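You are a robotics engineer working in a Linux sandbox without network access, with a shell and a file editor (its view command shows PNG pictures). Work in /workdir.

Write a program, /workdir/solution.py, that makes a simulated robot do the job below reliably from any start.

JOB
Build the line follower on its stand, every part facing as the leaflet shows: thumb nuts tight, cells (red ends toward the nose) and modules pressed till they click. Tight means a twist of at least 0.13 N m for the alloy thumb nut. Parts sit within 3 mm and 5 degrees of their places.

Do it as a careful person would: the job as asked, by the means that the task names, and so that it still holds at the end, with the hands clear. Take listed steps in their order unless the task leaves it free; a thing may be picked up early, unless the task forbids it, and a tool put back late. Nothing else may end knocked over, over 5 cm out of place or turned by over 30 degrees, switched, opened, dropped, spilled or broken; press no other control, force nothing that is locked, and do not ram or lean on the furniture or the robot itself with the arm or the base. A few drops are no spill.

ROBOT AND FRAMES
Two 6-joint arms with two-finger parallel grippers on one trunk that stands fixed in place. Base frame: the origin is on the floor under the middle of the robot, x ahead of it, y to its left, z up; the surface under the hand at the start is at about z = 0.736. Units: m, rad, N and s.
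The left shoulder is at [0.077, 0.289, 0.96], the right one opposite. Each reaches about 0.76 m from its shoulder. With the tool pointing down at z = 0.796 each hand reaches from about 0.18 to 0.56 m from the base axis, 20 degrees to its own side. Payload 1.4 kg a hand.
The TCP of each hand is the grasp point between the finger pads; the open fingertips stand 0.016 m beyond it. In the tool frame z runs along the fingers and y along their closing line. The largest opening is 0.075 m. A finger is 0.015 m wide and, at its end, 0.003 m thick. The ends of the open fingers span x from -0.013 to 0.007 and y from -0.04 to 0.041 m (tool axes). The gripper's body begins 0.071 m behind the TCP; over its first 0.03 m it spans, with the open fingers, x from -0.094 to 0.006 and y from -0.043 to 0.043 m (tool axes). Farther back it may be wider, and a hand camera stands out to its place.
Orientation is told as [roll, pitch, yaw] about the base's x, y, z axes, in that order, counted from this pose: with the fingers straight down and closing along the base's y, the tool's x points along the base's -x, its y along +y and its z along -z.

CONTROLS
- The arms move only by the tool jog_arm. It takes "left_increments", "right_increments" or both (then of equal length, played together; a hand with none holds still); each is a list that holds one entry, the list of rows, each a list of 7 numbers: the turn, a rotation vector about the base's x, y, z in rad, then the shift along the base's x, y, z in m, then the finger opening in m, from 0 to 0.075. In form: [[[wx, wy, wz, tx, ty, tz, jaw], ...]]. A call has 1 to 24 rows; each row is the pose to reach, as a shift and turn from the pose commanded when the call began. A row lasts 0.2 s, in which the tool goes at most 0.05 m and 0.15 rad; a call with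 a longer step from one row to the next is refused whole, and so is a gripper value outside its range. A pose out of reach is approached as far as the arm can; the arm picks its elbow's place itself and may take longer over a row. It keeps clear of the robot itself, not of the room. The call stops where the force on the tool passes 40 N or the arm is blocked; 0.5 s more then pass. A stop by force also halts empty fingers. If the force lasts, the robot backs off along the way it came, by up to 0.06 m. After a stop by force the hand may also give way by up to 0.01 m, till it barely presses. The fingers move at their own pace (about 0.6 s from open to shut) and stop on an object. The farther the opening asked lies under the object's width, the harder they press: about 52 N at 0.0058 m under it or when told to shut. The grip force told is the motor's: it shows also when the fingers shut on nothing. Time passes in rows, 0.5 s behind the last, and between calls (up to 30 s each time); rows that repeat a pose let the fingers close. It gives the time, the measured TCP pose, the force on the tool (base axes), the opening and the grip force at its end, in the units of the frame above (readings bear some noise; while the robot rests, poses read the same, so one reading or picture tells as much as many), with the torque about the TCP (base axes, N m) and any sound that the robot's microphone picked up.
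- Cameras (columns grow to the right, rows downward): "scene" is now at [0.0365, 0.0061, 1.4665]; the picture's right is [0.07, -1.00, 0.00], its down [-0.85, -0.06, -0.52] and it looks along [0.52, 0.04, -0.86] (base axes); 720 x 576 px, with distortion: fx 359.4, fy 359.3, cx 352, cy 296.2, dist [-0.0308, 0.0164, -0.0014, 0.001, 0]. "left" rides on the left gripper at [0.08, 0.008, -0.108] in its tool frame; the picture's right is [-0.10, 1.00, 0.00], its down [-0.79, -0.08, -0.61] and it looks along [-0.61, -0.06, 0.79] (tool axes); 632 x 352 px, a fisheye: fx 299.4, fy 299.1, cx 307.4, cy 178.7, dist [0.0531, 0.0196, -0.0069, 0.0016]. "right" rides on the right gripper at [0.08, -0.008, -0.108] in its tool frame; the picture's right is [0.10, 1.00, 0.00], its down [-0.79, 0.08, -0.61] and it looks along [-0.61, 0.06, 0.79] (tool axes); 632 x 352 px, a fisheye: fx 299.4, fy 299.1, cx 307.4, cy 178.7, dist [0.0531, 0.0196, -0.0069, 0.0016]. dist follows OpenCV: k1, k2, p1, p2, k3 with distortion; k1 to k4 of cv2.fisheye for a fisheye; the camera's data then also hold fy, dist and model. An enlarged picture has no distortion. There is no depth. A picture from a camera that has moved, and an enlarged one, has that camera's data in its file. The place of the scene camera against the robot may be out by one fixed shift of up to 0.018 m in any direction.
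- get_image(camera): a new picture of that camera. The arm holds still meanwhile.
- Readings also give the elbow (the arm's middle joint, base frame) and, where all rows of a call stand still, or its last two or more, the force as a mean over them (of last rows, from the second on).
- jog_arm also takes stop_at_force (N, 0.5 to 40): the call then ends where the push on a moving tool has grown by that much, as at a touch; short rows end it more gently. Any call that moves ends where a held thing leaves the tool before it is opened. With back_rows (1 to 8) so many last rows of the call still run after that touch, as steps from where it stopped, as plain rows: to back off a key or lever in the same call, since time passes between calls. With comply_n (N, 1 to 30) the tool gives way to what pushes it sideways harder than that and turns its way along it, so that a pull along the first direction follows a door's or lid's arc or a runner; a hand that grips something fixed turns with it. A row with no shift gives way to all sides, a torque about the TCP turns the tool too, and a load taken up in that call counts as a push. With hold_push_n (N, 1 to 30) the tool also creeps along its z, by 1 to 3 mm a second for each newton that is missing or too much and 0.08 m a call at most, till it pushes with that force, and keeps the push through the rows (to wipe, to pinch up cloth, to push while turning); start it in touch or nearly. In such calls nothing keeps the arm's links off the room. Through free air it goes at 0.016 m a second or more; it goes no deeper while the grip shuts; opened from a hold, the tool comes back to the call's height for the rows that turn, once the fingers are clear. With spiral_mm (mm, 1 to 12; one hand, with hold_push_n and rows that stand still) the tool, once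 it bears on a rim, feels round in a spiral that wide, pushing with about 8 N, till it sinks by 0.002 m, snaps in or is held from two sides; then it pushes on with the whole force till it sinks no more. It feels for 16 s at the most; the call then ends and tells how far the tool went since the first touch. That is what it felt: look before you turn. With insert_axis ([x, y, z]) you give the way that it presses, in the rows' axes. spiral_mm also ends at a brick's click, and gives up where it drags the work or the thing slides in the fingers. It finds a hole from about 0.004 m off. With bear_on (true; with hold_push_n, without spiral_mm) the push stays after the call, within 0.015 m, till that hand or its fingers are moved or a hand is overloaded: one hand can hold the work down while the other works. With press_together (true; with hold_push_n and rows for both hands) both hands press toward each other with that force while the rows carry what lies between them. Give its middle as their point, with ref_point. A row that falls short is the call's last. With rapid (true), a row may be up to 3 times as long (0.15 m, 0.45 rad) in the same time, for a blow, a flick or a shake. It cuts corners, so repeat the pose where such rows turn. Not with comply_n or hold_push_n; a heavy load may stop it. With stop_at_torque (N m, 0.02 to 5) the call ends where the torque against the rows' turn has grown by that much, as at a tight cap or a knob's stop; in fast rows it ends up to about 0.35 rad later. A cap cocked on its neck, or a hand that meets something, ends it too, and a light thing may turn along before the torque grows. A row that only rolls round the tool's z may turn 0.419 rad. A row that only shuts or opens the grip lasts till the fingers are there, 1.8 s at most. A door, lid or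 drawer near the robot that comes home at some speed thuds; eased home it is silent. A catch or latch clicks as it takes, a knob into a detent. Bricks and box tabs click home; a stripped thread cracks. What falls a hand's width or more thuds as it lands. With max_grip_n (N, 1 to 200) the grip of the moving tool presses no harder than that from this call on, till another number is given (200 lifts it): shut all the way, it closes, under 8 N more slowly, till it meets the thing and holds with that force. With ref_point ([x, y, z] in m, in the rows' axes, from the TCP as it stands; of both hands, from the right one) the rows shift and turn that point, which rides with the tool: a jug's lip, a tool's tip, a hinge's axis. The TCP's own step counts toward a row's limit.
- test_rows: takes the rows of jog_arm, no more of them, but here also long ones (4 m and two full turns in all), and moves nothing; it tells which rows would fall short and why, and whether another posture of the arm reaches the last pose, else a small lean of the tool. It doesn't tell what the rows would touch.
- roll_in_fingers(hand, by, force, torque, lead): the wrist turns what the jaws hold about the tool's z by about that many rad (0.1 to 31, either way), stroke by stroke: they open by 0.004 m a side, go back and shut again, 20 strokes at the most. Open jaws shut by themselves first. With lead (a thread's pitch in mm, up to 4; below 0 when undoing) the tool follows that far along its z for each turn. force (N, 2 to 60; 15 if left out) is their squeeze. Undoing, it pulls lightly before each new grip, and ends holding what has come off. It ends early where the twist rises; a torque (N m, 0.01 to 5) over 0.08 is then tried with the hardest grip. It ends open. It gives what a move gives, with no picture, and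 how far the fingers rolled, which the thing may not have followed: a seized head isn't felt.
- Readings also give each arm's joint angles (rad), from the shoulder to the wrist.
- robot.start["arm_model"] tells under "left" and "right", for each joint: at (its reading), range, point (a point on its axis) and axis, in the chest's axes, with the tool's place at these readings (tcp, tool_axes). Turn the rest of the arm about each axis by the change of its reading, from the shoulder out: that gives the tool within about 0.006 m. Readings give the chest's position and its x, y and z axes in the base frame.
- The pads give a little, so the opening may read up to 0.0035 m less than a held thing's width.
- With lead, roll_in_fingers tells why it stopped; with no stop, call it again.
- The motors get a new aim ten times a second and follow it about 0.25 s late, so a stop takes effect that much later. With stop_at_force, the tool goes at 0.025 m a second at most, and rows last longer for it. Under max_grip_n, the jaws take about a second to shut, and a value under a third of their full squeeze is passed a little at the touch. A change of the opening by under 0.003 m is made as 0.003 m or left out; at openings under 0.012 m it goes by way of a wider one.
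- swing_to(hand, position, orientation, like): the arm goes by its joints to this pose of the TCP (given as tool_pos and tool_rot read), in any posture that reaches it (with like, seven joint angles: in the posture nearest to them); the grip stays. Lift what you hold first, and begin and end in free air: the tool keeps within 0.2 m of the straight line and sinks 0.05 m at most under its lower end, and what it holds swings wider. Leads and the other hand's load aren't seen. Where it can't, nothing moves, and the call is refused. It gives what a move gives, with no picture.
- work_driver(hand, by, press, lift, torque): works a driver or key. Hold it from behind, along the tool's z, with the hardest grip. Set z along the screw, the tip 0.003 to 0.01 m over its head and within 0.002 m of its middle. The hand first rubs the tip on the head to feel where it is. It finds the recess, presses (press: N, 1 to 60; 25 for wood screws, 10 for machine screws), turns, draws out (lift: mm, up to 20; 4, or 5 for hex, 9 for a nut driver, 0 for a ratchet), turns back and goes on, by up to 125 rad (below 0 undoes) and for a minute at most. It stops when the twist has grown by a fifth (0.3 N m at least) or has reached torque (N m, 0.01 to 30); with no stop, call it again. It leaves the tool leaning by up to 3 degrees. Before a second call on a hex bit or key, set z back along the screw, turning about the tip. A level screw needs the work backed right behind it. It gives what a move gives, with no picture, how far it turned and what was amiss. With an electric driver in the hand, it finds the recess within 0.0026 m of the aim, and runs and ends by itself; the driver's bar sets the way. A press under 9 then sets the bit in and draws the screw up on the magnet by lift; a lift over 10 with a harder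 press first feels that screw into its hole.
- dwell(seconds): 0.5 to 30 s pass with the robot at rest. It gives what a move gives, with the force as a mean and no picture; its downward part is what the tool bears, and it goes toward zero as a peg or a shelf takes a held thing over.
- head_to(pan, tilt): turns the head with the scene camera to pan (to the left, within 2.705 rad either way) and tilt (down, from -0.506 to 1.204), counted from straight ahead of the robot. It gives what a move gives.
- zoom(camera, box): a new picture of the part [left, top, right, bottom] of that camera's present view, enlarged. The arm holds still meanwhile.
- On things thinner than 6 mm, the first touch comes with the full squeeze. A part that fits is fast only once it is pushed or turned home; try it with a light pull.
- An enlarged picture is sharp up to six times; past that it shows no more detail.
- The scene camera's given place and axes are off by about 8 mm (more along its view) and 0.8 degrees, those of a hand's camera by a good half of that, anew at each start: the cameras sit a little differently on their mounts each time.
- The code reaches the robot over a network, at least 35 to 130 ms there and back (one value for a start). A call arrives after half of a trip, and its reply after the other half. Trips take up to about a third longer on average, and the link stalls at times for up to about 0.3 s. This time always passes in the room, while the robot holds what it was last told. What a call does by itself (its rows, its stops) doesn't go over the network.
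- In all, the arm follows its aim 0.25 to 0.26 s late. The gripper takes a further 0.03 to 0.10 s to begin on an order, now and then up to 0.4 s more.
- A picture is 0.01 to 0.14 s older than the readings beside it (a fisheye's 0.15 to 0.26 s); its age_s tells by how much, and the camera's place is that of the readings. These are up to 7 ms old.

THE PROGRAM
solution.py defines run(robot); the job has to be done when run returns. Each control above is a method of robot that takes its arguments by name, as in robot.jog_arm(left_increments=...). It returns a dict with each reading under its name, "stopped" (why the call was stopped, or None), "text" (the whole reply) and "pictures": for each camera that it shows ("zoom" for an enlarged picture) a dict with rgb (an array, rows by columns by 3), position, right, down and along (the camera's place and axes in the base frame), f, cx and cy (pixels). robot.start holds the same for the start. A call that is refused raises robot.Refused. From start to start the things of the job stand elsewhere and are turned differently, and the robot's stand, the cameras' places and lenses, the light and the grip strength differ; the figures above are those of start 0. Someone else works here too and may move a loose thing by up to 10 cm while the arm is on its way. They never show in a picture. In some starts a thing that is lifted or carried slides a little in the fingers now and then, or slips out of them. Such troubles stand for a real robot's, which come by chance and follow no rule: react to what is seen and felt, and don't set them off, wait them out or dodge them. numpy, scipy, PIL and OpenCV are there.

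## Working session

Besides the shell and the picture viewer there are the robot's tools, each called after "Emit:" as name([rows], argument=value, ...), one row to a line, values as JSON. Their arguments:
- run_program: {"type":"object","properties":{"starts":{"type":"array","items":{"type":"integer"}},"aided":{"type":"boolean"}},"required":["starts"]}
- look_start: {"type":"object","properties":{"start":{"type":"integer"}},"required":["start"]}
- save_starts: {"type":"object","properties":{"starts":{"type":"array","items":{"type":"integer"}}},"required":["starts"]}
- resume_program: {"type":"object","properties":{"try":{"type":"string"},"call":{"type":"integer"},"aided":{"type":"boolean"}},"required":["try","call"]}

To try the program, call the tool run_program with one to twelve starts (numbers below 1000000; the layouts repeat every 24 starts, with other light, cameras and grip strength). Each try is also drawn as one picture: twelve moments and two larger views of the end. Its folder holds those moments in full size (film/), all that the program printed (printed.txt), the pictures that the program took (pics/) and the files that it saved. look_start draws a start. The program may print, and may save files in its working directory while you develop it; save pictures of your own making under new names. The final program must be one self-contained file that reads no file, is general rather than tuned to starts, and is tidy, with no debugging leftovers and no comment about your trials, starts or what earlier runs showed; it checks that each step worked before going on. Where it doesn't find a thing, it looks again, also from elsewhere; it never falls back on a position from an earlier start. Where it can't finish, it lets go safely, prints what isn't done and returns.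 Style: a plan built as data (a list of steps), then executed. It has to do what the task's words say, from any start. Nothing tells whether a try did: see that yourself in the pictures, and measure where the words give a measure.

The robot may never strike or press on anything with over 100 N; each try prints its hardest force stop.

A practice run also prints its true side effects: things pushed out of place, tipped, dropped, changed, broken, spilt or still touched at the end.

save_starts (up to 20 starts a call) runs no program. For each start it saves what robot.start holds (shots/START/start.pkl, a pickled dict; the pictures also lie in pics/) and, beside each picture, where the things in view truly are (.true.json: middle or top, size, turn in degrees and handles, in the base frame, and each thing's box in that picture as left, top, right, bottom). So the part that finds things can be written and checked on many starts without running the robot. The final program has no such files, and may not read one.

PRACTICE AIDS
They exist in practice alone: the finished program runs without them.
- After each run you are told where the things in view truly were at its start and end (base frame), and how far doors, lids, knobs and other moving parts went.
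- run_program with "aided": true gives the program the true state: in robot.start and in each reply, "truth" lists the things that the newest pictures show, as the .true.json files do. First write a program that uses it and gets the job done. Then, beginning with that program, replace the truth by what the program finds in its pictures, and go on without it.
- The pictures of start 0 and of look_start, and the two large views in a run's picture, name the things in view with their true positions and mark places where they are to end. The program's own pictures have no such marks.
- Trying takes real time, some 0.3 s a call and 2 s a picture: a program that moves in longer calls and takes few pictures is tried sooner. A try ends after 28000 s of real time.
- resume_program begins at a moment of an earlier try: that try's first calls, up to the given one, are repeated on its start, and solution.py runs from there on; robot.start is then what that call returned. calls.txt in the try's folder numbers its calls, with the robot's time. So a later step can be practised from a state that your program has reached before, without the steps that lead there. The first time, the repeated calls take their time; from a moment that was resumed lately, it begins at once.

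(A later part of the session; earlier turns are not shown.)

```bash
cd /workdir/dev; cat src/e_arm.py
```

```text
# ----------------------------------------------------------------------------
# An arm: its kinematics, its calibration from pictures and its moves
# ----------------------------------------------------------------------------

TOOL_DOWN = np.diag([-1.0, 1, -1])
LINKS = np.array([[0, 0, 0], [20, 0, 0], [0, 0, 264], [245, 0, 60], [74, 0, 0], [0, 0, 0]]) * MM
JOINT_AXES, JOINT_SIGNS = (2, 1, 1, 1, 2, 0), (1, 1, 1, 1, -1, 1)
WRIST_TO_TOOL = frame(rot_y(np.pi / 2), (0.1663, 0, -0.044))
JOINT_LOW = np.array([-1.6, -1.5, -1.05, -1.5, -1.5, -2.03])
JOINT_HIGH = np.array([1.6, 2.0, 1.4, 1.5, 1.5, 2.03])
READ_ZEROS = np.array([0, 0, 90, 0, 90, 0]) * DEG
LINK_MASSES = np.array([0.15, 1.14, 0.69, 0.46, 0.37, 0.9])
LINK_MIDDLES = np.array([[0, 0, 0], [0, 0, 130], [125, 0, 55], [50, 0, 0], [10, 0, 0], [70, 0, -20]]) * MM
MOTOR_STIFFNESS = np.array([80.0, 80, 80, 10, 10, 10])
FLEX = np.array([0.03, 0.056, 0.035, 0.05, 0.055, 0.04])
AIM_NOISE = np.repeat([0.0017, 0.5 * MM], 3)
GEAR_PLAY = np.array([2.7, 0, 0, 0, 0.7, 0.9]) * 1e-3
OPEN = 0.075


class Trouble(Exception):
    """A step did not go as planned."""


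def link_frames(q):
    """The frames of the six links for joint angles (..., 6), from the arm's foot."""
    frames = [np.eye(4)]
    for k in range(6):
        frames.append(frames[-1] @ frame(rot_axis(JOINT_AXES[k], JOINT_SIGNS[k] * q[..., k]), LINKS[k]))
    return np.stack(frames[1:], axis=-3)


def forward(q):
    return link_frames(q)[..., 5, :, :] @ WRIST_TO_TOOL


def backward(T):
    """Joint angles for tool poses (..., 4, 4); the elbow is held straight where a pose is too far."""
    wrist = T @ inverse(WRIST_TO_TOOL)
    x, y, z = np.moveaxis(wrist[..., :3, 3], -1, 0)
    swing = np.arctan2(y, x)
    hand = rot_z(-swing) @ wrist[..., :3, :3]
    lean = -np.arcsin(np.clip(hand[..., 1, 0], -1, 1))
    pitch = np.arctan2(-hand[..., 2, 0], hand[..., 0, 0])
    rest = rot_z(lean) @ rot_y(-pitch) @ hand
    out, up = np.hypot(x, y) - LINKS[1, 0] - LINKS[4, 0] * np.cos(pitch), z + LINKS[4, 0] * np.sin(pitch)
    upper, fore = LINKS[2, 2], norm(LINKS[3])
    bend = np.arccos(np.clip((out ** 2 + up ** 2 - upper ** 2 - fore ** 2) / (2 * upper * fore), -1, 1))
    shoulder = np.arctan2(out, up) - np.arctan2(fore * np.sin(bend), upper + fore * np.cos(bend))
    elbow = bend - np.arctan2(LINKS[3, 0], LINKS[3, 2])
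    return np.stack([swing, shoulder, elbow, pitch - shoulder - elbow, lean,
                     np.arctan2(rest[..., 2, 1], rest[..., 1, 1])], axis=-1)


def joint_lines(q):
    frames = link_frames(q)
    axes = np.stack([JOINT_SIGNS[k] * frames[..., k, :3, JOINT_AXES[k]] for k in range(6)], axis=-2)
    return frames, axes, frames[..., :3, 3]


def jacobian(q, point):
    """The twist about a point of the hand (rows) for a turn of each joint (columns)."""
    _, axes, origins = joint_lines(q)
    return np.swapaxes(np.concatenate([axes, np.cross(axes, point[..., None, :] - origins)], axis=-1), -1, -2)


def gravity_torques(q):
    frames, axes, origins = joint_lines(q)
    middles = (frames[..., :3, :3] @ LINK_MIDDLES[:, :, None])[..., 0] + origins
    carried = np.cumsum(LINK_MASSES[::-1])[::-1, None]
    moments = np.flip(np.cumsum(np.flip(middles * LINK_MASSES[:, None], -2), axis=-2), -2) - carried * origins
    return np.sum(np.cross(moments, [0, 0, -9.81]) * axes, axis=-1)


def aim_scatter(q):
    """How far the aim of each motor strays from what is asked."""
    return np.minimum(np.linalg.norm(np.linalg.pinv(jacobian(q, forward(q)[:3, 3])) * AIM_NOISE, axis=1), 0.012)


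def read_pose(reply, hand):
    turn = Rotation.from_euler("xyz", reply[hand + "_tool_rot"]).as_matrix()
    return frame(turn @ TOOL_DOWN, reply[hand + "_tool_pos"])


def camera_pose(picture):
    left, _, right = np.linalg.svd(np.c_[picture["right"], picture["down"], picture["along"]])
    return frame(left @ right, picture["position"])


class Calibration:
    """Where a hand truly is, in the board's frame, at given motor readings.

    The unknowns are the pose of the arm's foot, offsets of the joints, their give under
    gravity and the seat of the tool. What the newest picture adds is trusted near where it was taken.
    """

    SPREAD = np.r_[0.01, 0.01, 0.03, 0.02, 0.02, 0.02, 0.02, 0.05, 0.07, 0.1, 0.04, 0.05,
                   1e-4, 0.002, 0.004, 0.015, 0.015, 0.01, 0.01, 0.01, 0.01, 0.0015, 0.0015, 0.0015]
    UNEXPLAINED = np.r_[0.002, 0.002, 0.002, 0.0008, 0.0008, 0.0006]

    def __init__(self, foot):
        self.first_foot = foot
        self.sightings = []
        self.covariance = np.diag(self.SPREAD ** 2)
        self.latest = (np.zeros(6), np.zeros(6))
        self.adopt(np.zeros(24))

    def adopt(self, values):
        self.values = values
        self.foot = moved(self.first_foot, values[:6])
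        self.seat = moved(np.eye(4), values[18:])

    def slack(self, q):
        return self.values[6:12] + self.values[12:18] * gravity_torques(q)

    def modelled(self, q):
        return self.foot @ forward(q + self.slack(q)) @ self.seat

    def local(self, q):
        where, residual = self.latest
        return residual * np.exp(-np.sum((q - where) ** 2) / 0.4 ** 2)

    def pose(self, q):
        return moved(self.modelled(q), self.local(q))

    def rough_joints(self, T):
        true = backward(inverse(self.foot) @ T @ inverse(self.seat))
        return true - self.slack(true - self.values[6:12])

    def joints(self, T):
        q = self.rough_joints(T)
        for _ in range(2):
            true = backward(inverse(self.foot) @ moved(T, -self.local(q)) @ inverse(self.seat))
            q = true - self.slack(q)
        return q

    def jacobian(self, q, point):
        J = jacobian(q + self.slack(q), apply(inverse(self.foot), point))
        return np.kron(np.eye(2), self.foot[:3, :3]) @ J

    def slopes(self, q):
        """The twist of the tool for a change of each unknown."""
        T = self.modelled(q)
        J = self.jacobian(q, T[:3, 3])
        return np.c_[carry_twist(self.foot[:3, 3], T[:3, 3]), J, J * gravity_torques(q), np.kron(np.eye(2), T[:3, :3])]

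    def doubt(self, q):
        """The covariance of the tool's pose."""
        slopes = self.slopes(q)
        return slopes @ self.covariance @ slopes.T + np.diag(self.UNEXPLAINED ** 2)

    def learn(self, q, pose, covariance):
        self.sightings = [s for s in self.sightings if norm(s[0] - q) > 0.08][-39:]
        self.sightings.append((q, pose, np.linalg.inv(covariance + np.diag(self.UNEXPLAINED ** 2))))
        for _ in range(3 if len(self.sightings) < 4 else 1):
            normal, pull = np.diag(self.SPREAD ** -2), -self.values / self.SPREAD ** 2
            for where, seen, weight in self.sightings:
                slopes, miss = self.slopes(where), difference(seen, self.modelled(where))
                weight = weight / max(1.0, miss @ weight @ miss / 25) ** (len(self.sightings) > 5)
                normal += slopes.T @ weight @ slopes
                pull += slopes.T @ weight @ miss
            self.covariance = np.linalg.inv(normal)
            self.adopt(self.values + self.covariance @ pull)
        self.latest = (q, difference(pose, self.modelled(q)))


class Friction:
    """How far each motor's aim has to lead its joint: against its turning and, as a sag, either way.

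    Both have a fixed part and a part that grows with the load.
    """

    SPREAD = np.array([0.0025, 0.025, 0.035, 0.002])

    def __init__(self):
        self.values = np.c_[np.array([5.5, 6, 5.5, 9, 10, 10]) * 1e-3, np.full(6, 0.145), np.full(6, 0.035), np.zeros(6)]
        self.covariance = np.tile(np.diag(self.SPREAD ** 2), (6, 1, 1))

    @staticmethod
    def terms(q, direction, load=0.0):
        torque = gravity_torques(q) / MOTOR_STIFFNESS
        return np.stack(np.broadcast_arrays(direction, direction * np.abs(load - torque), -torque, 1), axis=-1)

    def lead(self, q, direction, load=0.0):
        return np.sum(self.terms(q, direction, load) * self.values, axis=-1)

    def learn(self, q, direction, short):
        """Take in by how much the joints that had a direction fell short."""
        terms = self.terms(q, direction) * np.abs(direction)[:, None]
        self.covariance += 0.06 * (np.diag(self.SPREAD ** 2) - self.covariance)
        linked = np.einsum("jab,jb->ja", self.covariance, terms)
        gain = linked / (np.sum(linked * terms, axis=1) + aim_scatter(q) ** 2)[:, None]
        self.covariance -= gain[:, :, None] * linked[:, None]
        self.values = np.clip(self.values + gain * np.clip(short, -0.008, 0.008)[:, None],
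                              [0, 0.05, -0.15, -0.02], [0.02, 0.25, 0.2, 0.02])


class Arm:
    """Moves are planned in joint angles; each joint's aim leads it by its friction and its play."""

    def __init__(self, robot, hand, board):
        self.robot, self.hand = robot, hand
        self.side = 1 if hand == "left" else -1
        self.stand = shift(0.06, 0.3 * self.side, 0.96)
        self.calibration = Calibration(inverse(board) @ self.stand)
        self.friction, self.weight = Friction(), 0.0
        self.jaw, self.clicks = OPEN, 0
        self.q = self.aim = self.motors = backward(inverse(self.stand) @ read_pose(robot.start, hand))
        self.take(robot.start)

    def take_pose(self, reading, angles=None):
        """Blend the readings of tool and joints; the links follow the motors once the gears' give and play are used up."""
        tool = inverse(self.stand) @ reading
        motors = backward(tool)
        J = jacobian(motors, tool[:3, 3]) * np.repeat([1, 7], 3)[:, None]
        signs = np.where(np.equal(JOINT_AXES, 1), 1, -self.side)
        told, trust = (self.motors, 0.05) if angles is None else ((np.delete(angles, 2) - READ_ZEROS) * signs, 1)
        self.motors = motors + np.linalg.solve(J.T @ J + trust * np.eye(6), trust * (told - motors))
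        driven = self.motors - FLEX * (self.aim - self.motors)
        self.q = np.clip(self.q, driven - GEAR_PLAY, driven + GEAR_PLAY)

    def take(self, reply):
        """Take in the readings of a reply."""
        if reply.get("stopped"):
            self.aim = backward(inverse(self.stand) @ read_pose(reply, self.hand))
        self.gap, self.angles = reply[self.hand + "_finger_gap"], list(reply[self.hand + "_joint angles"])
        self.take_pose(read_pose(reply, self.hand), self.angles)
        self.listen(reply)
        self.twist, self.rested = reply[self.hand + "_wrist_torque"][2], False
        self.force, self.reply = self.calibration.foot[:3, :3] @ reply[self.hand + "_ft_force"], {k: v for k, v in reply.items() if k != 'pictures'}  #D

    def listen(self, reply):
        sounds = " ".join(line for line in reply.get("text", "").splitlines() if "heard" in line)
        self.clicks += sounds.count("snap") + sounds.count("click")
        if sounds or reply.get('stopped'): say('SOUND', sounds, reply.get('stopped'))  #D

    @property
    def pose(self):
        return self.calibration.pose(self.q)

    def joints(self, T):
        return self.calibration.joints(T)

    def aim_for(self, q, direction, load=0.0):
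        """The aims that bring the joints to these angles from a direction, or let them rest there."""
        carrying = self.weight * jacobian(q, forward(q)[..., :3, 3])[..., 5, :] / MOTOR_STIFFNESS
        return q + direction * GEAR_PLAY + self.friction.lead(q, direction, load) + carrying + load

    def send(self, aims, jaws=None, **options):
        """Play joint aims, one a row, with more rows put in where a step is too long."""
        jaws = [self.jaw] * len(aims) if jaws is None else jaws
        limit = np.array([0.14, 0.046]) * (3 if options.get("rapid") else 1)
        rows, last = [], self.aim
        for aim, jaw in zip(aims, jaws):
            count = 1
            while True:
                steps = np.linspace(last, aim, count + 1)
                poses = forward(steps)
                if np.all(np.linalg.norm(difference(poses[1:], poses[:-1]).reshape(-1, 2, 3), axis=2) < limit):
                    break
                count += 1
            rows += [(step, jaw) for step in steps[1:]]
            last = aim
        for first in range(0, len(rows), 24):
            batch = rows[first:first + 24]
            start = forward(self.aim)
            increments = [[*difference(forward(aim), start).tolist(), float(jaw)] for aim, jaw in batch]
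            reply = self.robot.jog_arm(**{self.hand + "_increments": [increments]}, **options)
            if "out of reach" in reply["text"]:
                reply["stopped"] = reply["stopped"] or "out of reach"
            self.aim, self.jaw = batch[-1]
            self.take(reply)
            if reply["stopped"]:
                self.swing(self.aim)
                break
        return reply

    def swing(self, aim):
        """Set the aim outright, to one near by: after a stop of either hand, this makes the aim known again."""
        pose = self.stand @ forward(aim)
        turn = Rotation.from_matrix(pose[:3, :3] @ TOOL_DOWN).as_euler("xyz")
        try:
            reply = self.robot.swing_to(hand=self.hand, position=pose[:3, 3].tolist(), orientation=turn.tolist(), like=self.angles)
        except self.robot.Refused:
            say('SWING REFUSED', traceback.format_exc()[-300:])  #D
            reply = self.robot.jog_arm(**{self.hand + "_increments": [[[*difference(forward(aim), forward(self.aim)).tolist(), self.jaw]] * 2]}, rapid=True)
        self.aim = aim
        self.take(reply)

    def aims_along(self, start, path):
        directions = np.clip(np.diff(np.vstack([start, path]), axis=0) / 1e-3, -1, 1)
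        return self.aim_for(np.array(path), directions), directions

    def follow(self, path, **options):
        """Lead the joints through a path of joint angles, one a row, and learn their friction."""
        start = self.q
        aims, directions = self.aims_along(start, path)
        reply = self.send([*aims, aims[-1]], **options)
        if not reply["stopped"]:
            steady = (np.abs(directions[-2:].mean(0)) == 1) & (np.abs(path[-1] - start) > 0.005)
            slow = len(path) > 2 and np.abs(path[-1] - path[-3]).max() < 0.04
            self.friction.learn(self.q, directions[-1] * steady * slow, path[-1] - self.q)
        return reply

    def line(self, T, step=0.02):
        """Joint angles along the straight way to a pose."""
        start = self.pose
        twist = difference(T, start)
        count = int(max(norm(twist[3:]) / step, norm(twist[:3]) / 0.12)) + 1
        return [self.joints(between(start, T, (k + 1) / count)) for k in range(count)]

    def approach(self, T):
        """Go straight to a pose, ever more slowly."""
        start = self.pose
        length = max(norm(T[:3, 3] - start[:3, 3]), 0.002)
        left = [gap / length for gap in (0.06, 0.045, 0.03, 0.018, 0.009, 0.004, 0.0015, 0) if gap < 0.85 * length]
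        return self.follow([self.joints(between(T, start, share)) for share in left])

    def nudge(self, miss, point, gauge):
        """Make up a small twist about a point with those joints that do it most surely."""
        J, miss, scatter = gauge @ self.calibration.jacobian(self.q, point), gauge @ miss, aim_scatter(self.q)
        best = (np.inf, np.zeros(6))
        for chosen in list(itertools.product((0, 1), repeat=6))[1:]:
            used = J * chosen
            turn = np.linalg.solve(used.T @ used + np.eye(6) / 0.05 ** 2, used.T @ miss)
            cost = np.sum((used @ turn - miss) ** 2) + 0.5 * np.sum((used * scatter) ** 2)
            best = min(best, (cost, turn), key=lambda item: item[0])
        start, direction = self.q, np.sign(best[1])
        meant = start + np.clip(best[1], -0.05, 0.05) - 0.3 * direction * scatter
        self.send([self.aim_for(meant, direction)] * 3)
        self.friction.learn(self.q, direction, meant - self.q)
        say('    nudge', best[1] / MM, (self.q - start) / MM)  #D

    def settle(self, T, point, gauge, tries=4):
        """Nudge the tool to a pose; the gauge turns a twist about a point into multiples of what is allowed."""
        for _ in range(tries):
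            miss = twist_of(T @ inverse(self.pose), point)
            if np.abs(gauge @ miss).max() < 1:
                break
            self.nudge(miss, point, gauge)

    def loaded(self, q, point, wrench):
        """What is to be added to the aims so that the tool bears on a point with this torque and force."""
        return self.calibration.jacobian(q, point).T @ wrench / MOTOR_STIFFNESS

    def bear_down(self, point, forces):
        """Press down on a point with each of these forces for a row; the motors also have to wind up their gears."""
        loads = np.outer(forces, self.loaded(self.q, point, np.r_[0, 0, 0, -UP]))
        return self.send(list(self.aim_for(self.q, np.clip(loads / 0.03, -1, 1), loads) + FLEX * loads))

    def grip(self, opening):
        """Move the fingers and let the joints rest."""
        return self.send([self.aim_for(self.q, np.zeros(6))] * 2, [opening] * 2)
```

```bash
cd /workdir/dev; cat src/a_math.py | sed -n 1,119p | grep -v '^$'; cat src/g_sight.py | sed -n 95,219p
```

```text
import contextlib
import itertools
import time
from dataclasses import dataclass, field
from functools import cache, partial
import cv2
import numpy as np
from scipy.spatial import ConvexHull
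from scipy.spatial.transform import Rotation
MM = 0.001
DEG = np.pi / 180
UP = np.array([0.0, 0, 1])
# ----------------------------------------------------------------------------
# Rigid motions
# ----------------------------------------------------------------------------
def rot_axis(axis, angle):
    """Turns about one of the coordinate axes; the angle may be an array."""
    i, k = (axis + 1) % 3, (axis + 2) % 3
    R = np.zeros(np.shape(angle) + (3, 3))
    R[..., axis, axis] = 1
    R[..., i, i] = R[..., k, k] = np.cos(angle)
    R[..., k, i], R[..., i, k] = np.sin(angle), -np.sin(angle)
    return R
rot_x, rot_y, rot_z = (partial(rot_axis, axis) for axis in range(3))
def rot(vector):
    return cv2.Rodrigues(np.array(vector, float))[0]
def rot_vector(R):
    return Rotation.from_matrix(R).as_rotvec()
def rot_between(a, b):
    """The smallest turn that takes direction a to direction b."""
    a, b = unit(a), unit(b)
    axis = np.cross(a, b)
    if norm(axis) < 1e-9:
        axis = np.cross(a, np.eye(3)[np.argmin(np.abs(a))])
    return rot(unit(axis) * np.arccos(np.clip(a @ b, -1, 1)))
def norm(v):
    return float(np.linalg.norm(v))
def unit(v):
    return np.asarray(v, float) / norm(v)
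def frame(R=np.eye(3), p=(0, 0, 0)):
    T = np.zeros(np.broadcast_shapes(np.shape(R)[:-2], np.shape(p)[:-1]) + (4, 4))
    T[..., :3, :3], T[..., :3, 3], T[..., 3, 3] = R, p, 1
    return T
def shift(x=0.0, y=0.0, z=0.0):
    return frame(p=(x, y, z))
def inverse(T):
    R = np.swapaxes(T[..., :3, :3], -1, -2)
    return frame(R, -(R @ T[..., :3, 3:])[..., 0])
def apply(T, points):
    """Points (n, 3) or one point under a motion, or points under each of several motions."""
    points = np.asarray(points)
    offset = T[..., :3, 3] if points.ndim == 1 else T[..., None, :3, 3]
    return points @ np.swapaxes(T[..., :3, :3], -1, -2) + offset
def turn_about(R, pivot):
    return frame(R, pivot - R @ pivot)
def motion(twist, pivot):
    """The motion that turns about a pivot by twist[:3] and shifts by twist[3:]."""
    return shift(*twist[3:]) @ turn_about(rot(twist[:3]), pivot)
def twist_of(T, pivot):
    return np.r_[rot_vector(T[:3, :3]), apply(T, pivot) - pivot]
def difference(A, B):
    """The turn and the shift, in the outer axes, that take pose B to pose A."""
    turn = A[..., :3, :3] @ np.swapaxes(B[..., :3, :3], -1, -2)
    return np.concatenate([rot_vector(turn), A[..., :3, 3] - B[..., :3, 3]], axis=-1)
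def moved(T, twist):
    return frame(rot(twist[:3]) @ T[:3, :3], T[:3, 3] + twist[3:])
def between(A, B, share):
    return moved(A, share * difference(B, A))
def carry_twist(old, new):
    """The matrix that restates a twist about one pivot as a twist about another."""
    M = np.eye(6)
    M[3:, :3] = np.cross(np.eye(3), new - old).T
    return M
def stiffness(turn, move):
    """Inverse covariance of a pose from the spreads of its turn and its shift."""
    return np.diag(1 / np.r_[np.broadcast_to(turn, 3), np.broadcast_to(move, 3)] ** 2)


def lying(kind, R, place, terrain):
    """The pose of a part, turned so, that rests on the terrain with its middle over a place."""
    pose = frame(R, np.r_[place[:2], 0] - R @ SOLIDS[kind].middle)
    return shift(z=-terrain.clearance(apply(pose, outer_points(kind)))) @ pose


def on_sight_line(kind, R, view, pixel, terrain):
    """Likewise, with its middle seen at a pixel."""
    eye, points = view.pose[:3, 3], (outer_points(kind) - SOLIDS[kind].middle) @ R.T
    ray = (view.on_level(pixel, 0)[0] - eye) / -eye[2]
    low, high = TABLE, min(0.11, eye[2] - 0.02)
    for count in (25, 25):
        heights = np.linspace(high, low, count)
        free = terrain.clearance(points + (eye + np.outer(heights - eye[2], ray))[:, None]) > 0
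        last = count - 1 - np.argmax(free[::-1])
        high, low = heights[last], heights[min(last + 1, count - 1)]
    return frame(R, eye + (high - eye[2]) * ray - R @ SOLIDS[kind].middle)


def likely_turns(kind, place, terrain):
    """The turns in which a part may lie at a place; at a step it may lean down it."""
    ring = rot_z(np.arange(16) * np.pi / 8)[:, :, 0]
    heights = terrain.height(place + ring * 0.8 * norm(SOLIDS[kind].high - SOLIDS[kind].middle))
    leans = [np.eye(3)]
    if np.ptp(heights) > 0.004:
        uphill = unit((heights - heights.mean()) @ ring + 1e-9)
        leans += [rot(np.cross(uphill, UP) * angle * DEG) for angle in (13, 27, 40)]
    turns = []
    for R, _ in stances(kind):
        same = sum(norm(R @ S[:3, :3] @ R.T @ UP - UP) < 0.01 for S in SYMMETRIES[kind])
        turns += [lean @ rot_z(yaw) @ R for yaw in np.arange(0, 2 * np.pi / same - 0.01, 15 * DEG) for lean in leans]
    return turns


@dataclass
class Finding:
    kind: str
    pose: np.ndarray
    evidence: float
    area: float
    match: float

    @property
    def worth(self):
        return self.evidence * (0.3 + self.match) if self.evidence > 0 else self.evidence

    @property
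    def sound(self):
        return self.match > 0.45 and self.evidence > 0.25 * self.area


def examine(novelty, others, kind, pose, terrain):
    """Fit a part that lies on the terrain to a picture, beginning at a guess of its pose."""
    solid, view = SOLIDS[kind], novelty.view
    per_mm = view.f * MM / norm(pose[:3, 3] - view.pose[:3, 3])
    for reaches in ((max(2.4 * per_mm, 9), 7), (6, 3)):
        flat = np.ptp(terrain.height(apply(pose, outer_points(kind)))) < MM
        downs = [(S[:3, :3] @ R[2]) for R, _ in stances(kind) for S in SYMMETRIES[kind]]
        level = flat and np.max(downs @ pose[2, :3]) > np.cos(6 * DEG)
        prior = stiffness(np.array([0.15, 0.15, 8] if level else [5, 5, 8]) * DEG, np.array([3, 3, 0.15 if level else 0.4]) * MM)
        pose = on_sight_line(kind, pose[:3, :3], view, view.project(apply(pose, solid.middle)), terrain)
        fit = fit_edges([view], [(solid, pose)], others, apply(pose, solid.middle), prior, reaches, spacing=4)
        pose = fit.motion @ pose
    return Finding(kind, pose, *novelty.score(solid, pose)[:2], fit.match)


def confirm(novelty, others, part, terrain):
    """Fit a part where it should be, and if need be from a little to each side."""
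    findings = []
    for step in [np.zeros(3), *3.5 * MM * rot_z(np.arange(6) * np.pi / 3)[:, 0]]:
        findings.append(examine(novelty, others, part.kind, shift(*step) @ part.pose, terrain))
        if findings[-1].match > 0.65:
            break
    return max(findings, key=lambda found: found.match)


def strip_gap(view, pose, others):
    """How much lighter the middle of a buzzer's base looks than its corners, on its x faces and its y faces.

    The gap between its two strips shows on the y faces; a face that is not seen gives 0.
    """
    eye = apply(inverse(pose), view.pose[:3, 3]) - [0, 0, 0.004]
    tone = tones(view.smooth(1.2), view.level)[..., 0]
    contrasts = []
    for axis in (0, 1):
        points = np.zeros((3, 3, 4, 3))
        points[..., axis] = 6.5 * np.sign(eye[axis])
        points[..., 1 - axis] = np.add.outer([-5.4, 0, 5.4], [-0.4, 0, 0.4])[..., None]
        points[..., 2] = [1.2, 1.8, 2.4, 3]
        points = apply(pose, points.reshape(-1, 3) * MM)
        pixels = view.project(points)
        hidden = trace(view, others + [(SOLIDS["buzzer"], pose)], pixels)[0] < apply(inverse(view.pose), points)[:, 2] - 0.003
        if abs(unit(eye)[axis]) < 0.4 or hidden.any() or not view.inside(pixels).all():
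            contrasts.append(0.0)
        else:
            left, middle, right = cv2.remap(tone, pixels[None].astype(np.float32), None, cv2.INTER_LINEAR).reshape(3, -1).mean(1)
            contrasts.append(middle - min(left, right) + 1e-6)
    return contrasts


def identify(novelty, others, place, kinds, terrain):
    """What lies near a place in a close view: the findings, the best first."""
    view, guesses = novelty.view, []
    seen_at = np.linalg.norm(novelty.pixels - view.project(place), axis=2) * norm(place - view.pose[:3, 3]) / view.f
    for kind in kinds:
        solid = SOLIDS[kind]
        near = np.nonzero(seen_at < norm(solid.high - solid.middle) + 0.006)
        colours = np.array([COLOURS[piece.colour] for piece in solid.pieces], float)
        gains = novelty.evidence(near, np.vstack([colours, 0.6 * colours])[:, None]).max(0).clip(0)
        main = np.array(COLOURS[MAIN_COLOURS.get(kind, "steel")], float)
        if gains.sum() < 10 or kind in MAIN_COLOURS and novelty.evidence(near, 0.8 * main).clip(0).sum() < 0.1 * gains.sum():
            continue
        pixel = np.average(novelty.pixels[near], axis=0, weights=gains)
        for R in likely_turns(kind, view.on_level(pixel, place[2])[0], terrain):
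            pose = on_sight_line(kind, R, view, pixel, terrain)
            score, _, step = novelty.score(solid, pose, 2)
            guesses.append((score, kind, R, pixel + step))
    chosen = []
    for _, kind, R, pixel in sorted(guesses, key=lambda guess: -guess[0])[:40]:
        if len(chosen) < 8 and not any(kind == other[0] and norm(R - other[1]) < 0.45 for other in chosen):
            pixel = pixel + novelty.score(SOLIDS[kind], on_sight_line(kind, R, view, pixel, terrain), 3)[2]
            chosen.append((kind, R, on_sight_line(kind, R, view, pixel, terrain)))
    return sorted((examine(novelty, others, kind, pose, terrain) for kind, _, pose in chosen), key=lambda f: -f.worth)
```

```bash
cd /workdir/dev; cat src/l_fit.py src/m_nut.py
```

```text
# ----------------------------------------------------------------------------
# Fitting a held part to its seat
# ----------------------------------------------------------------------------

ABOVE_GATE = 3.2 * MM
FEELING = np.array([(0, 0), (0, 0), (1, 0), (-1, 0), (0, 1), (0, -1), (2, 0), (-2, 0)]) * 0.5 * MM


@dataclass(frozen=True)
class Gate:
    """A narrow place on a part's way down (mm and degrees): how high above the seat it is, how far
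    the part may be off there along x and y and turned about each axis, and how far aside it is best led."""
    height: float
    play: tuple
    turns: tuple
    aside: tuple = (0, 0)

    def gauge(self, slant):
        """What counts is how far a part is from the slanted line along which it will be dipped."""
        skew = np.eye(6)
        skew[3:5, 5] = -slant[:2]
        return skew / np.r_[np.radians(self.turns), np.multiply([*self.play, 2.0], MM)][:, None]


def height_over(hand, goal):
    middle = hand.held.solid.middle
    return apply(hand.load, middle)[2] - apply(goal, middle)[2]


def watch(shop, hand):
    """Look at the held part near its seat, where there is no room to make up for a big slide."""
    hold = hand.hold
    inspect(shop, hand)
    slide = difference(hand.hold, hold)
    if norm(slide[:3]) > 6 * DEG or norm(slide[3:]) > 4 * MM:
        raise Trouble(f"the {hand.held.kind} has slid in the fingers")


def line_up(shop, hand, target, point, gauge):
    """Bring the held part to a pose: roughly at first, and finely once the camera has seen it close by."""
    for _ in range(3):
        hand.settle(target @ inverse(hand.hold), point, gauge / 3, 2)
        watch(shop, hand)
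        miss = twist_of(target @ inverse(hand.load), point)
        say('  line up', fmt(miss), gauge @ miss)  #D
        if norm(miss[3:]) < 5 * MM:
            break
    hand.settle(target @ inverse(hand.hold), point, gauge, 8)
    say('  lined  ', gauge @ twist_of(target @ inverse(hand.load), point))  #D


def pass_gate(shop, hand, goal, gate, floor):
    """The part is dipped in by the shoulder alone: with all other joints at rest its way is known best."""
    way = shift(*gate.aside * np.full(2, MM)) @ goal
    height = gate.height * MM
    point = apply(way, hand.held.solid.middle * [1, 1, 0]) + height * UP
    depth = min(height - floor + 0.5 * MM, 4.5 * MM)
    for toward, across in FEELING:
        if height_over(hand, goal) < height - 0.4 * depth:
            return
        sight = unit((point - hand.camera[:3, 3]) * [1, 1, 0])
        swing = hand.calibration.jacobian(hand.q, point)[3:, 1]
        offset = toward * sight + across * np.cross(UP, sight)
        start = shift(*(offset + height * UP + ABOVE_GATE * swing / swing[2])) @ way
        if height_over(hand, start) < -2 * MM:
            hand.follow(hand.line(shift(z=MM - height_over(hand, start)) @ hand.pose, 0.002))
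        elif height_over(hand, start) > 2.5 * MM:
            hand.approach(start @ inverse(hand.hold))
        line_up(shop, hand, start, point, gate.gauge(swing / swing[2]))
        fall = height_over(hand, goal) - height
        dipped = [hand.q + np.eye(6)[1] * sink / -swing[2] for sink in fall + depth * np.array([0, 0.45, 1, 1])]
        hand.send(list(hand.aim_for(np.array(dipped), np.eye(6)[1])))
        say('  dipped', fmt(difference(hand.load, goal)), 'gate', gate.height, hand.force)  #D
        if height_over(hand, goal) > height - 0.75 * depth:
            watch(shop, hand)
            say('  seen  ', fmt(difference(hand.load, goal)))  #D
    if height_over(hand, goal) > height - 0.4 * depth:
        raise Trouble(f"the {hand.held.kind} does not go into its seat")


def press_home(shop, hand, goal, gate):
    """Press harder and harder until the part clicks, and then once more, as its seat may have a second catch."""
    for force in (19, 26, 30, 32, 32):
        clicked = hand.clicks
        hand.bear_down(apply(hand.load, hand.held.solid.middle), force * np.array([0.3, 0.6, 0.85, 1, 1, 1, 0.6, 0.25, 0]))
        say('  pressed', force, hand.clicks, fmt(difference(hand.load, goal)), hand.force)  #D
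        if clicked:
            return
        if not hand.clicks:
            watch(shop, hand)
            miss = difference(hand.load, goal)
            say('  seen  ', fmt(miss))  #D
            if norm(miss[3:5]) > 1.5 * MM or norm(miss[:3]) > 4 * DEG:
                hand.follow(hand.line(shift(z=gate.height * MM + ABOVE_GATE - miss[5]) @ hand.pose, 0.002))
                pass_gate(shop, hand, goal, gate, 0)
    if not hand.clicks:
        raise Trouble(f"the {hand.held.kind} does not click")


def insert(shop, hand, goal, gates):
    """Lead the held part down through its gates until it rests."""
    margin = 0.014 + 2 * np.sqrt(hand.calibration.doubt(hand.joints(goal @ inverse(hand.hold)))[5, 5])
    above = shift(*gates[0].aside * np.full(2, MM), gates[0].height * MM + margin) @ goal
    shop.travel(hand, hand.joints(above @ inverse(hand.hold)))
    inspect(shop, hand, 0.2)
    hand.clicks = 0
    for gate, floor in zip(gates, [gate.height * MM + ABOVE_GATE for gate in gates[1:]] + [0]):
        pass_gate(shop, hand, goal, gate, floor)
    if height_over(hand, goal) > 1.5 * MM:
        hand.approach(shift(z=-0.5 * MM) @ goal @ inverse(hand.hold))
    say('  down', fmt(difference(hand.load, goal)), hand.force)  #D


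def locate(shop, hand, part, goal):
    """Find a part near its seat from a picture; gives how far it is shifted and how far turned from there."""
    others = [known.body for known in shop.parts if known is not part] + shop.fixtures
    view = shop.look(hand, part.middle, max(0.13, norm(part.solid.high - part.solid.low) + 0.04))
    others += hand.bodies(view.pose @ inverse(hand.mount))
    fits = [(fit_edges([view], [(part.solid, start)], others, part.middle, stiffness(1.5 * DEG, MM), (12, 6, 3), spacing=4), start)
            for start in (goal, part.pose)]
    fit, start = max(fits, key=lambda item: item[0].match)
    part.pose = fit.motion @ start
    twist = twist_of(part.pose @ inverse(goal), part.middle)
    say('  located', part.kind, fit.match, fmt(twist))  #D
    snap('located', view, [part.body], others)  #D
    if fit.match < 0.4:
        raise Trouble(f"the {part.kind} does not show in its seat")
    return norm(twist[3:]), norm(twist[:3])
# ----------------------------------------------------------------------------
# Screwing a thumb nut down
# ----------------------------------------------------------------------------

PITCH = 0.8 * MM
THREAD = 6 * PITCH
TIGHT = 0.15
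WRIST_DRAG = 0.07
PUSH = 1.5


class Spanner:
    """A hand's postures round a nut, ordered so that going through them turns it clockwise.

    A slight lean is best, as the wrist can then make the strokes while the arm stays nearly still.
    """

    STEP = 2 * np.pi / len(SYMMETRIES["thumb nut"])

    def __init__(self, shop, nut, seat):
        self.shop, self.nut, self.seat = shop, nut, seat
        grips, terrain, choices = grips_of(nut.kind), shop.terrain(nut), []
        for hand in shop.hands:
            costs, openings = holds(hand, nut.kind, seat, grips, terrain)
            for k in np.flatnonzero(np.isfinite(costs).sum(0) > 3):
                q = hand.calibration.rough_joints(seat @ SYMMETRIES[nut.kind] @ grips.poses[k])
                for possible, run in itertools.groupby(np.argsort(q[:, 5]), lambda turn: np.isfinite(costs[turn, k])):
                    run = list(run)
                    if possible:
                        cost = ((60 + 120 * np.ptp(q[run, :3], axis=0).sum()) / len(run) + 2 * grips.costs[k] + costs[run, k].mean()
                                + (norm(hand.pose[:3, 3] - nut.middle) > 0.1))
                        choices.append((cost, hand, SYMMETRIES[nut.kind][run] @ grips.poses[k], grips.widths[k],
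                                        openings[run, k].min(), np.argmin(np.abs(q[run, 5]))))
        if not choices:
            raise Trouble("there is no room to turn the thumb nut")
        _, self.hand, self.grips, width, opening, self.middle = min(choices, key=lambda choice: choice[0])
        self.open, self.shut = min(opening, width + 0.011), width - SQUEEZE
        self.last, self.at = len(self.grips) - 1, self.middle
        say('spanner', self.hand.hand, len(self.grips), self.middle, 'along', self.grips[0][:3, 2], 'tip', apply(self.grips[0], np.array([0, 0, .016])) / MM, self.open / MM)  #D

    def tool(self, place):
        return shift(z=self.nut.thread) @ self.seat @ frame(rot_z(-place * self.STEP)) @ self.grips[0]

    def sweep(self, places, push=0.0):
        """Aims that lead from the present place of the stroke through others."""
        hand = self.hand
        start, *path = (hand.joints(self.tool(place)) for place in (self.at, *places))
        wrench = np.r_[0, 0, 0, -push * UP]
        return [aim + hand.loaded(q, self.nut.middle, wrench) for aim, q in zip(hand.aims_along(start, path)[0], path)]

    def steps_to(self, end, pace):
        return np.linspace(self.at, end, int(abs(end - self.at) / pace) + 2)[1:]

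    def stroke(self, start, end=None):
        """Ease off, open, go back, shut and, if an end is given, turn the nut briskly."""
        hand = self.hand
        for _ in range(3):
            rest, back = hand.aim_for(hand.q, np.zeros(6)), self.sweep(self.steps_to(start, 1.55))
            self.at = start
            turn = [] if end is None else self.sweep(self.steps_to(end, 1.55), PUSH)
            reply = hand.send([rest, rest, *back, back[-1], back[-1], *turn],
                              [hand.jaw] + [self.open] * (len(back) + 2) + [self.shut] * (len(turn) + 1), rapid=True)
            self.advance()
            if not reply["stopped"]:
                return
        raise Trouble("the hand is held up at the thumb nut")

    def advance(self):
        turn = self.hand.pose[:3, :3] @ self.tool(self.last / 2)[:3, :3].T
        place = self.last / 2 - rot_vector(turn)[2] / self.STEP
        if self.hand.gap < self.open - 0.003:
            self.nut.thread = max(0.0, self.nut.thread - (place - self.at) * self.STEP / (2 * np.pi) * PITCH)
        self.at = place
        say('  stroke', place, self.nut.thread / MM, 'gap', self.hand.gap / MM, 'twist', self.hand.twist, fmt(difference(self.hand.pose, self.tool(place)))[3:])  #D
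        if self.hand.gap < self.shut + 0.003:
            raise Trouble("the fingers have lost the thumb nut")

    def resists(self):
        """With a new grip, where the wrist reads truest, try a short turn: a tight nut holds the hand back."""
        self.stroke(max(0, min(self.middle, self.last - 1)))
        twists = []
        for step in (0.3, 0.3, 0.3):
            self.hand.send(self.sweep([self.at + step], PUSH) * 2)
            self.advance()
            twists.append(self.hand.twist - WRIST_DRAG)
        self.hand.grip(self.shut)
        return max(twists) > TIGHT

    def tighten(self):
        """Run the nut down briskly, then with a feel for its stop, until it has twice withstood the twist of a tight one."""
        hand, nut = self.hand, self.nut
        hand.jaw = self.open
        self.shop.travel(hand, hand.joints(shift(z=0.02) @ self.tool(self.at)))
        self.shop.look(hand, nut.middle, 0.2)
        hand.approach(self.tool(self.at))
        while nut.thread > 0.3 * PITCH:
            self.stroke(0, min(self.last, (nut.thread / PITCH - 0.12) * 2 * np.pi / self.STEP))
        for _ in range(int(7 * 2 * np.pi / self.STEP / self.last)):
            self.stroke(0)
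            reply = hand.send(self.sweep(self.steps_to(self.last, 0.52), PUSH), stop_at_torque=0.16)
            self.advance()
            if (reply["stopped"] or hand.twist > TIGHT + WRIST_DRAG) and self.resists() and self.resists():
                hand.grip(self.open)
                withdraw(hand)
                return hand
        raise Trouble("the thumb nut does not get tight")
```

```bash
cd /workdir/dev; cat src/f_eye.py | sed -n 60,163p; cat z2.py z3.py harness.py; cat ed.py
```

```text
        self.focal = np.array([[lens["f"], 0, lens["cx"]], [0, lens["fy"], lens["cy"]], [0, 0, 1]])
        self.distortion = np.array(lens["dist"], float)
        self.frame_size = np.array(lens["rgb"].shape[1::-1])
        self.told_mount = inverse(read_pose(robot.start, hand)) @ camera_pose(lens)
        self.mount = self.told_mount
        self.held, self.width, self.match = None, 0.0, 1.0
        self.hold = self.first_hold = np.eye(4)

    @property
    def load(self):
        """The pose of the held part."""
        return self.pose @ self.hold

    @property
    def empty(self):
        return self.gap < self.width - 0.0055

    def give_up(self):
        """The part that was held, with its last pose."""
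        part, self.held, self.weight = self.held, None, 0.0
        part.pose = self.load
        return part

    def send(self, aims, jaws=None, **options):
        reply = super().send(aims, jaws, **options)
        if self.held and self.empty:
            raise Trouble(f"the {self.held.kind} slipped out of the fingers")
        return reply

    @property
    def camera(self):
        return self.pose @ self.mount

    def picture(self, direction, half):
        """An enlarged picture round a direction of the camera, with this tangent of half its angle."""
        middle = direction[:2] / max(direction[2], 0.02)
        ends = cv2.fisheye.distortPoints(np.array([[middle - (half, 0), middle, middle + (half, 0)]]),
                                         self.focal, self.distortion)[0]
        box = np.clip([[ends[0, 0], ends[1, 1] - 10], [ends[2, 0], ends[1, 1] + 10]],
                      [(0, 0), (40, 20)], self.frame_size - [(40, 20), (0, 0)])
        if not self.rested:
            time.sleep(SETTLING)
            self.rested = True
        reply = self.robot.zoom(camera=self.hand, box=box.ravel().tolist())
        keep(self, reply)  #D
        picture = reply["pictures"]["zoom"]
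        self.listen(reply)
        self.take_pose(camera_pose(picture) @ inverse(self.told_mount))
        return picture

    def view(self, point, width):
        """A view of at least this width round a point."""
        direction = apply(inverse(self.camera), point)
        beyond = max(0.0, np.arctan2(abs(direction[1]), direction[2]) - 0.52)
        half = np.tan(min(beyond + np.arctan(width / 2 / norm(direction)), 0.92))
        return View(self.picture(direction, max(half, 0.2)), self.camera)

    def bodies(self, tool=None):
        tool = self.pose if tool is None else tool
        return [(gripper(self.gap), tool)] + ([(self.held.solid, tool @ self.hold)] if self.held else [])

    def learn_mount(self):
        """Find where the camera sits on the hand from pictures of the fingers."""
        prior = stiffness(0.7 * DEG, 5 * MM)
        for opening, half in ((OPEN, 0.55), (0.02, 0.4)):
            if abs(self.gap - opening) > 0.002:
                self.grip(opening)
            picture = self.picture(apply(inverse(self.mount), np.array([0, 0, -0.008])), half)
            fit = fit_fingers(View(picture, self.mount), self.gap, prior)
            if fit.match < 0.55:
                raise Trouble(f"the {self.hand} camera does not show its fingers")
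            self.mount, prior = inverse(fit.motion) @ self.mount, fit.certainty / 4

    def orient(self, view, landmarks, others):
        """Correct a view's pose, and the arm's calibration, by things whose places are known."""
        pivot, doubt = self.pose[:3, 3], self.calibration.doubt(self.q)
        spread = np.sqrt(np.diag(doubt))
        reach = view.f * (norm(spread[:3]) + norm(spread[3:]) / view.pose[2, 3])
        prior = np.linalg.inv(4 * doubt)

        def fitted(start, first):
            return fit_edges([view], landmarks, shifted(others, start) + self.bodies(), pivot, prior,
                             (first, 0.45 * first, 4, 3)[int(first < 12):], start, spacing=8)

        fits = [fitted(np.eye(4), np.clip(1.5 * reach, 10, 24))]
        if reach > 14 or fits[0].match < 0.55:
            variances, turns = np.linalg.eigh(doubt[:3, :3])
            steps = (doubt[:, :3] @ turns / np.sqrt(variances)).T[1:]
            rolls, guesses = np.linspace(-0.12, 0.12, 7) if reach > 0.05 * view.f else (-0.02, 0, 0.02), []
            for counts in itertools.product(*[range(-2, 3) if norm(step[:3]) > 0.03 else [0] for step in steps]):
                start = motion(counts @ steps, pivot)
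                found = search_shift(view, shifted(landmarks, start), shifted(others, start) + self.bodies(),
                                     np.clip(3 * reach, 40, 80), rolls, count=3)
                guesses += [(score, turn @ start) for score, turn in found]
            fits += [fitted(guess, 20) for _, guess in sorted(guesses, key=lambda guess: -guess[0])[:4]]
        fit = max(fits, key=lambda fit: fit.match)
        view.oriented = fit.match > 0.45 and fit.support > (12 if reach < 0.05 * view.f else 120)
        if view.oriented:
            view.pose = inverse(fit.motion) @ view.pose
            others = others + self.bodies(view.pose @ inverse(self.mount))
            fit = fit_edges([view], landmarks, others, pivot, prior / 4, (3,), spacing=6)
            view.pose = inverse(fit.motion) @ view.pose
            self.calibration.learn(self.q, view.pose @ inverse(self.mount), 4 * np.linalg.inv(fit.certainty))
        return fit
def truth_report(shop, true, kinds=None):
    o = []
    for t in REC.truth:
        k = KINDS[t['name']]
        c = apply(inverse(true), np.array(t['centre'])) / MM
        if (kinds is None or k in kinds) and abs(c[0]) < 150 and abs(c[1]) < 80: o.append(f"{k[:5]} {np.round(c, 1)} y{t['yaw'] - np.degrees(np.arctan2(true[1, 0], true[0, 0])):.0f} t{t.get('tilt')}")
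    say('TRUTH', *o)
def do_steps(shop, steps, tries=3):
    for i in steps:
        step = PLAN[i]; t0 = REC.t; c0 = REC.calls
        for attempt in range(tries):
            say('=== STEP', i, step.name)
            try:
                carry_out(shop, step); break
            except Trouble as trouble:
                say('TROUBLE', i, trouble, show=True)
                recover(shop)
        else: return False
        if shop.true is not None: truth_report(shop, shop.true, [step.kind, 'chassis'])
        say('done', i, round(REC.t - t0), 's', REC.calls - c0, 'calls')
        checkpoint(f'after{i}', shop)
    return True
def begin(robot):
    if BLOB: return restore(BLOB)
    true = true_board(robot.start['truth']) if any(t['name'] == 'clamp bar' for t in robot.start.get('truth', [])) and any(t['name'] == 'upper deck' for t in robot.start['truth']) else None
    shop = get_ready(robot); shop.true = true
    say('PARTS', *[f'{p.kind[:4]} {np.round(p.middle / MM)}' for p in shop.parts[4:]])
    checkpoint('ready', shop)
    return shop
def experiment(robot):
    do_steps(begin(robot), range(10, 15), 1)

# ---- dev harness ----
import pickle, time, traceback, base64, zlib
np.set_printoptions(precision=2, suppress=True, linewidth=200)
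KINDS = {'drive unit': 'drive unit', 'clamp bar': 'clamp bar', 'upper deck': 'deck', 'lithium cell': 'cell', 'line sensor': 'line sensor',
         'alloy thumb nut': 'thumb nut', 'controller board': 'controller', 'driver module': 'driver', 'buzzer module': 'buzzer', 'range sensor': 'range sensor', 'robot chassis': 'chassis', 'robot board': 'chassis'}
class Rec:
    def __init__(s, robot):
        s.robot = robot; s.start = robot.start; s.Refused = robot.Refused; s.log = []; s.truth = robot.start.get('truth', []); s.calls = 0; s.npic = 0; s.t = 0; s.add('start', {}, robot.start)
    def add(s, n, k, r):
        e = {a: b for a, b in r.items() if a != 'pictures'}
        e['pictures'] = {c: {a: b for a, b in p.items() if a != 'rgb'} for c, p in r.get('pictures', {}).items()}
        s.log.append((n, k, e, time.time())); s.t = r.get('time', s.t)
        if r.get('truth'): s.truth = r['truth']
    def __getattr__(s, n):
        if n.startswith('__'): raise AttributeError(n)
        def f(**k):
            r = getattr(s.robot, n)(**k); s.calls += 1; s.add(n, k, r)
            return r
        return f
LOG = open('log.txt', 'w'); SHOTS = []
def say(*a, show=False):
    line = ' '.join(str(np.round(x, 2)) if isinstance(x, (float, np.ndarray, np.floating)) else str(x) for x in a)
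    LOG.write(f'[{REC.calls} {REC.t:.0f}s] ' + line + '\n'); LOG.flush()
    if show: print(line)
def fmt(d): return np.r_[d[:3] / DEG, d[3:] / MM]
def true_board(truth):
    dk = [x for x in truth if x['name'] == 'upper deck'][0]; bar = [x for x in truth if x['name'] == 'clamp bar'][0]
    a = np.array(dk['centre']); v = a - bar['centre']; R = rot_z(np.arctan2(v[1], v[0]) - np.radians(7.28)); return frame(R, a - R @ [.2712, .065, .0165])
def snap(tag, view, bodies, others=()):
    with open('snaps.pkl', 'ab') as f: f.write(dumps((REC.calls, tag, view.pose, list(bodies), list(others))))
def keep(hand, reply):
    p = dict(reply['pictures']['zoom']); p['rgb'] = cv2.imencode('.jpg', np.ascontiguousarray(p['rgb'][:, :, ::-1]), [1, 96, cv2.IMWRITE_JPEG_SAMPLING_FACTOR, cv2.IMWRITE_JPEG_SAMPLING_FACTOR_444])[1]
    open(f'v{REC.calls:04d}.pkl', 'wb').write(dumps((SHOP, hand, p)))
def dumps(state):
    import io
    class P(pickle.Pickler):
        def persistent_id(s, o):
            if o is REC: return 'robot'
            if isinstance(o, Terrain): return 'terrain'
            if isinstance(o, Solid):
                for k, v in dict(SOLIDS, CHASSIS=CHASSIS, BENCH=BENCH, WALLS=WALLS, PLINTH=PLINTH).items():
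                    if o is v: return k
                return float(2 * (abs(o.corners[0, 1]) - FINGER[0][3] * MM))
    f = io.BytesIO(); P(f).dump(state); return f.getvalue()
def loads(f):
    class U(pickle.Unpickler):
        def persistent_load(s, k): return gripper(k) if isinstance(k, float) else globals().get('REC') if k == 'robot' else None if k == 'terrain' else SOLIDS.get(k) or globals()[k]
        def find_class(s, m, n): return globals()[n] if n in globals() and isinstance(globals()[n], type) and not m.startswith('numpy') else super().find_class(m, n)
    return U(f).load()
def checkpoint(name, state): open(f'cp_{REC.calls:04d}_{name}.pkl', 'wb').write(dumps(state))
def restore(blob):
    import io
    shop = loads(io.BytesIO(zlib.decompress(base64.b64decode(blob)))); shop.ground = Terrain(shop.fixtures + shop.room); globals()['SHOP'] = shop
    return shop
def run(robot):
    global REC
    REC = Rec(robot); REC.calls = FIRST_CALL
    import sys, types
    me = sys.modules.setdefault(__name__, types.ModuleType(__name__))
    for k, v in list(globals().items()):
        if isinstance(v, type) and not hasattr(me, k): setattr(me, k, v)
    t0 = time.time()
    try: experiment(REC)
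    except Exception: print(traceback.format_exc()[-1200:]); LOG.write(traceback.format_exc())
    print('calls', REC.calls, 'sim', round(REC.t), 'real', round(time.time() - t0))
    pickle.dump(REC.log, open('log.pkl', 'wb')); LOG.close()
def sub(f,*pairs):
    p='/workdir/dev/'+(f if '/' in f or f.startswith(('harness','z')) else 'src/'+f);s=open(p).read()
    for a,b in zip(pairs[::2],pairs[1::2]):
        assert s.count(a)==1,(f,s.count(a),a[:70]);s=s.replace(a,b)
    open(p,'w').write(s)
def block(f,a,b,new):
    p='/workdir/dev/src/'+f;s=open(p).read();i=s.index(a);k=s.index(b,i) if b else len(s)
    open(p,'w').write(s[:i]+new+s[k:])
```

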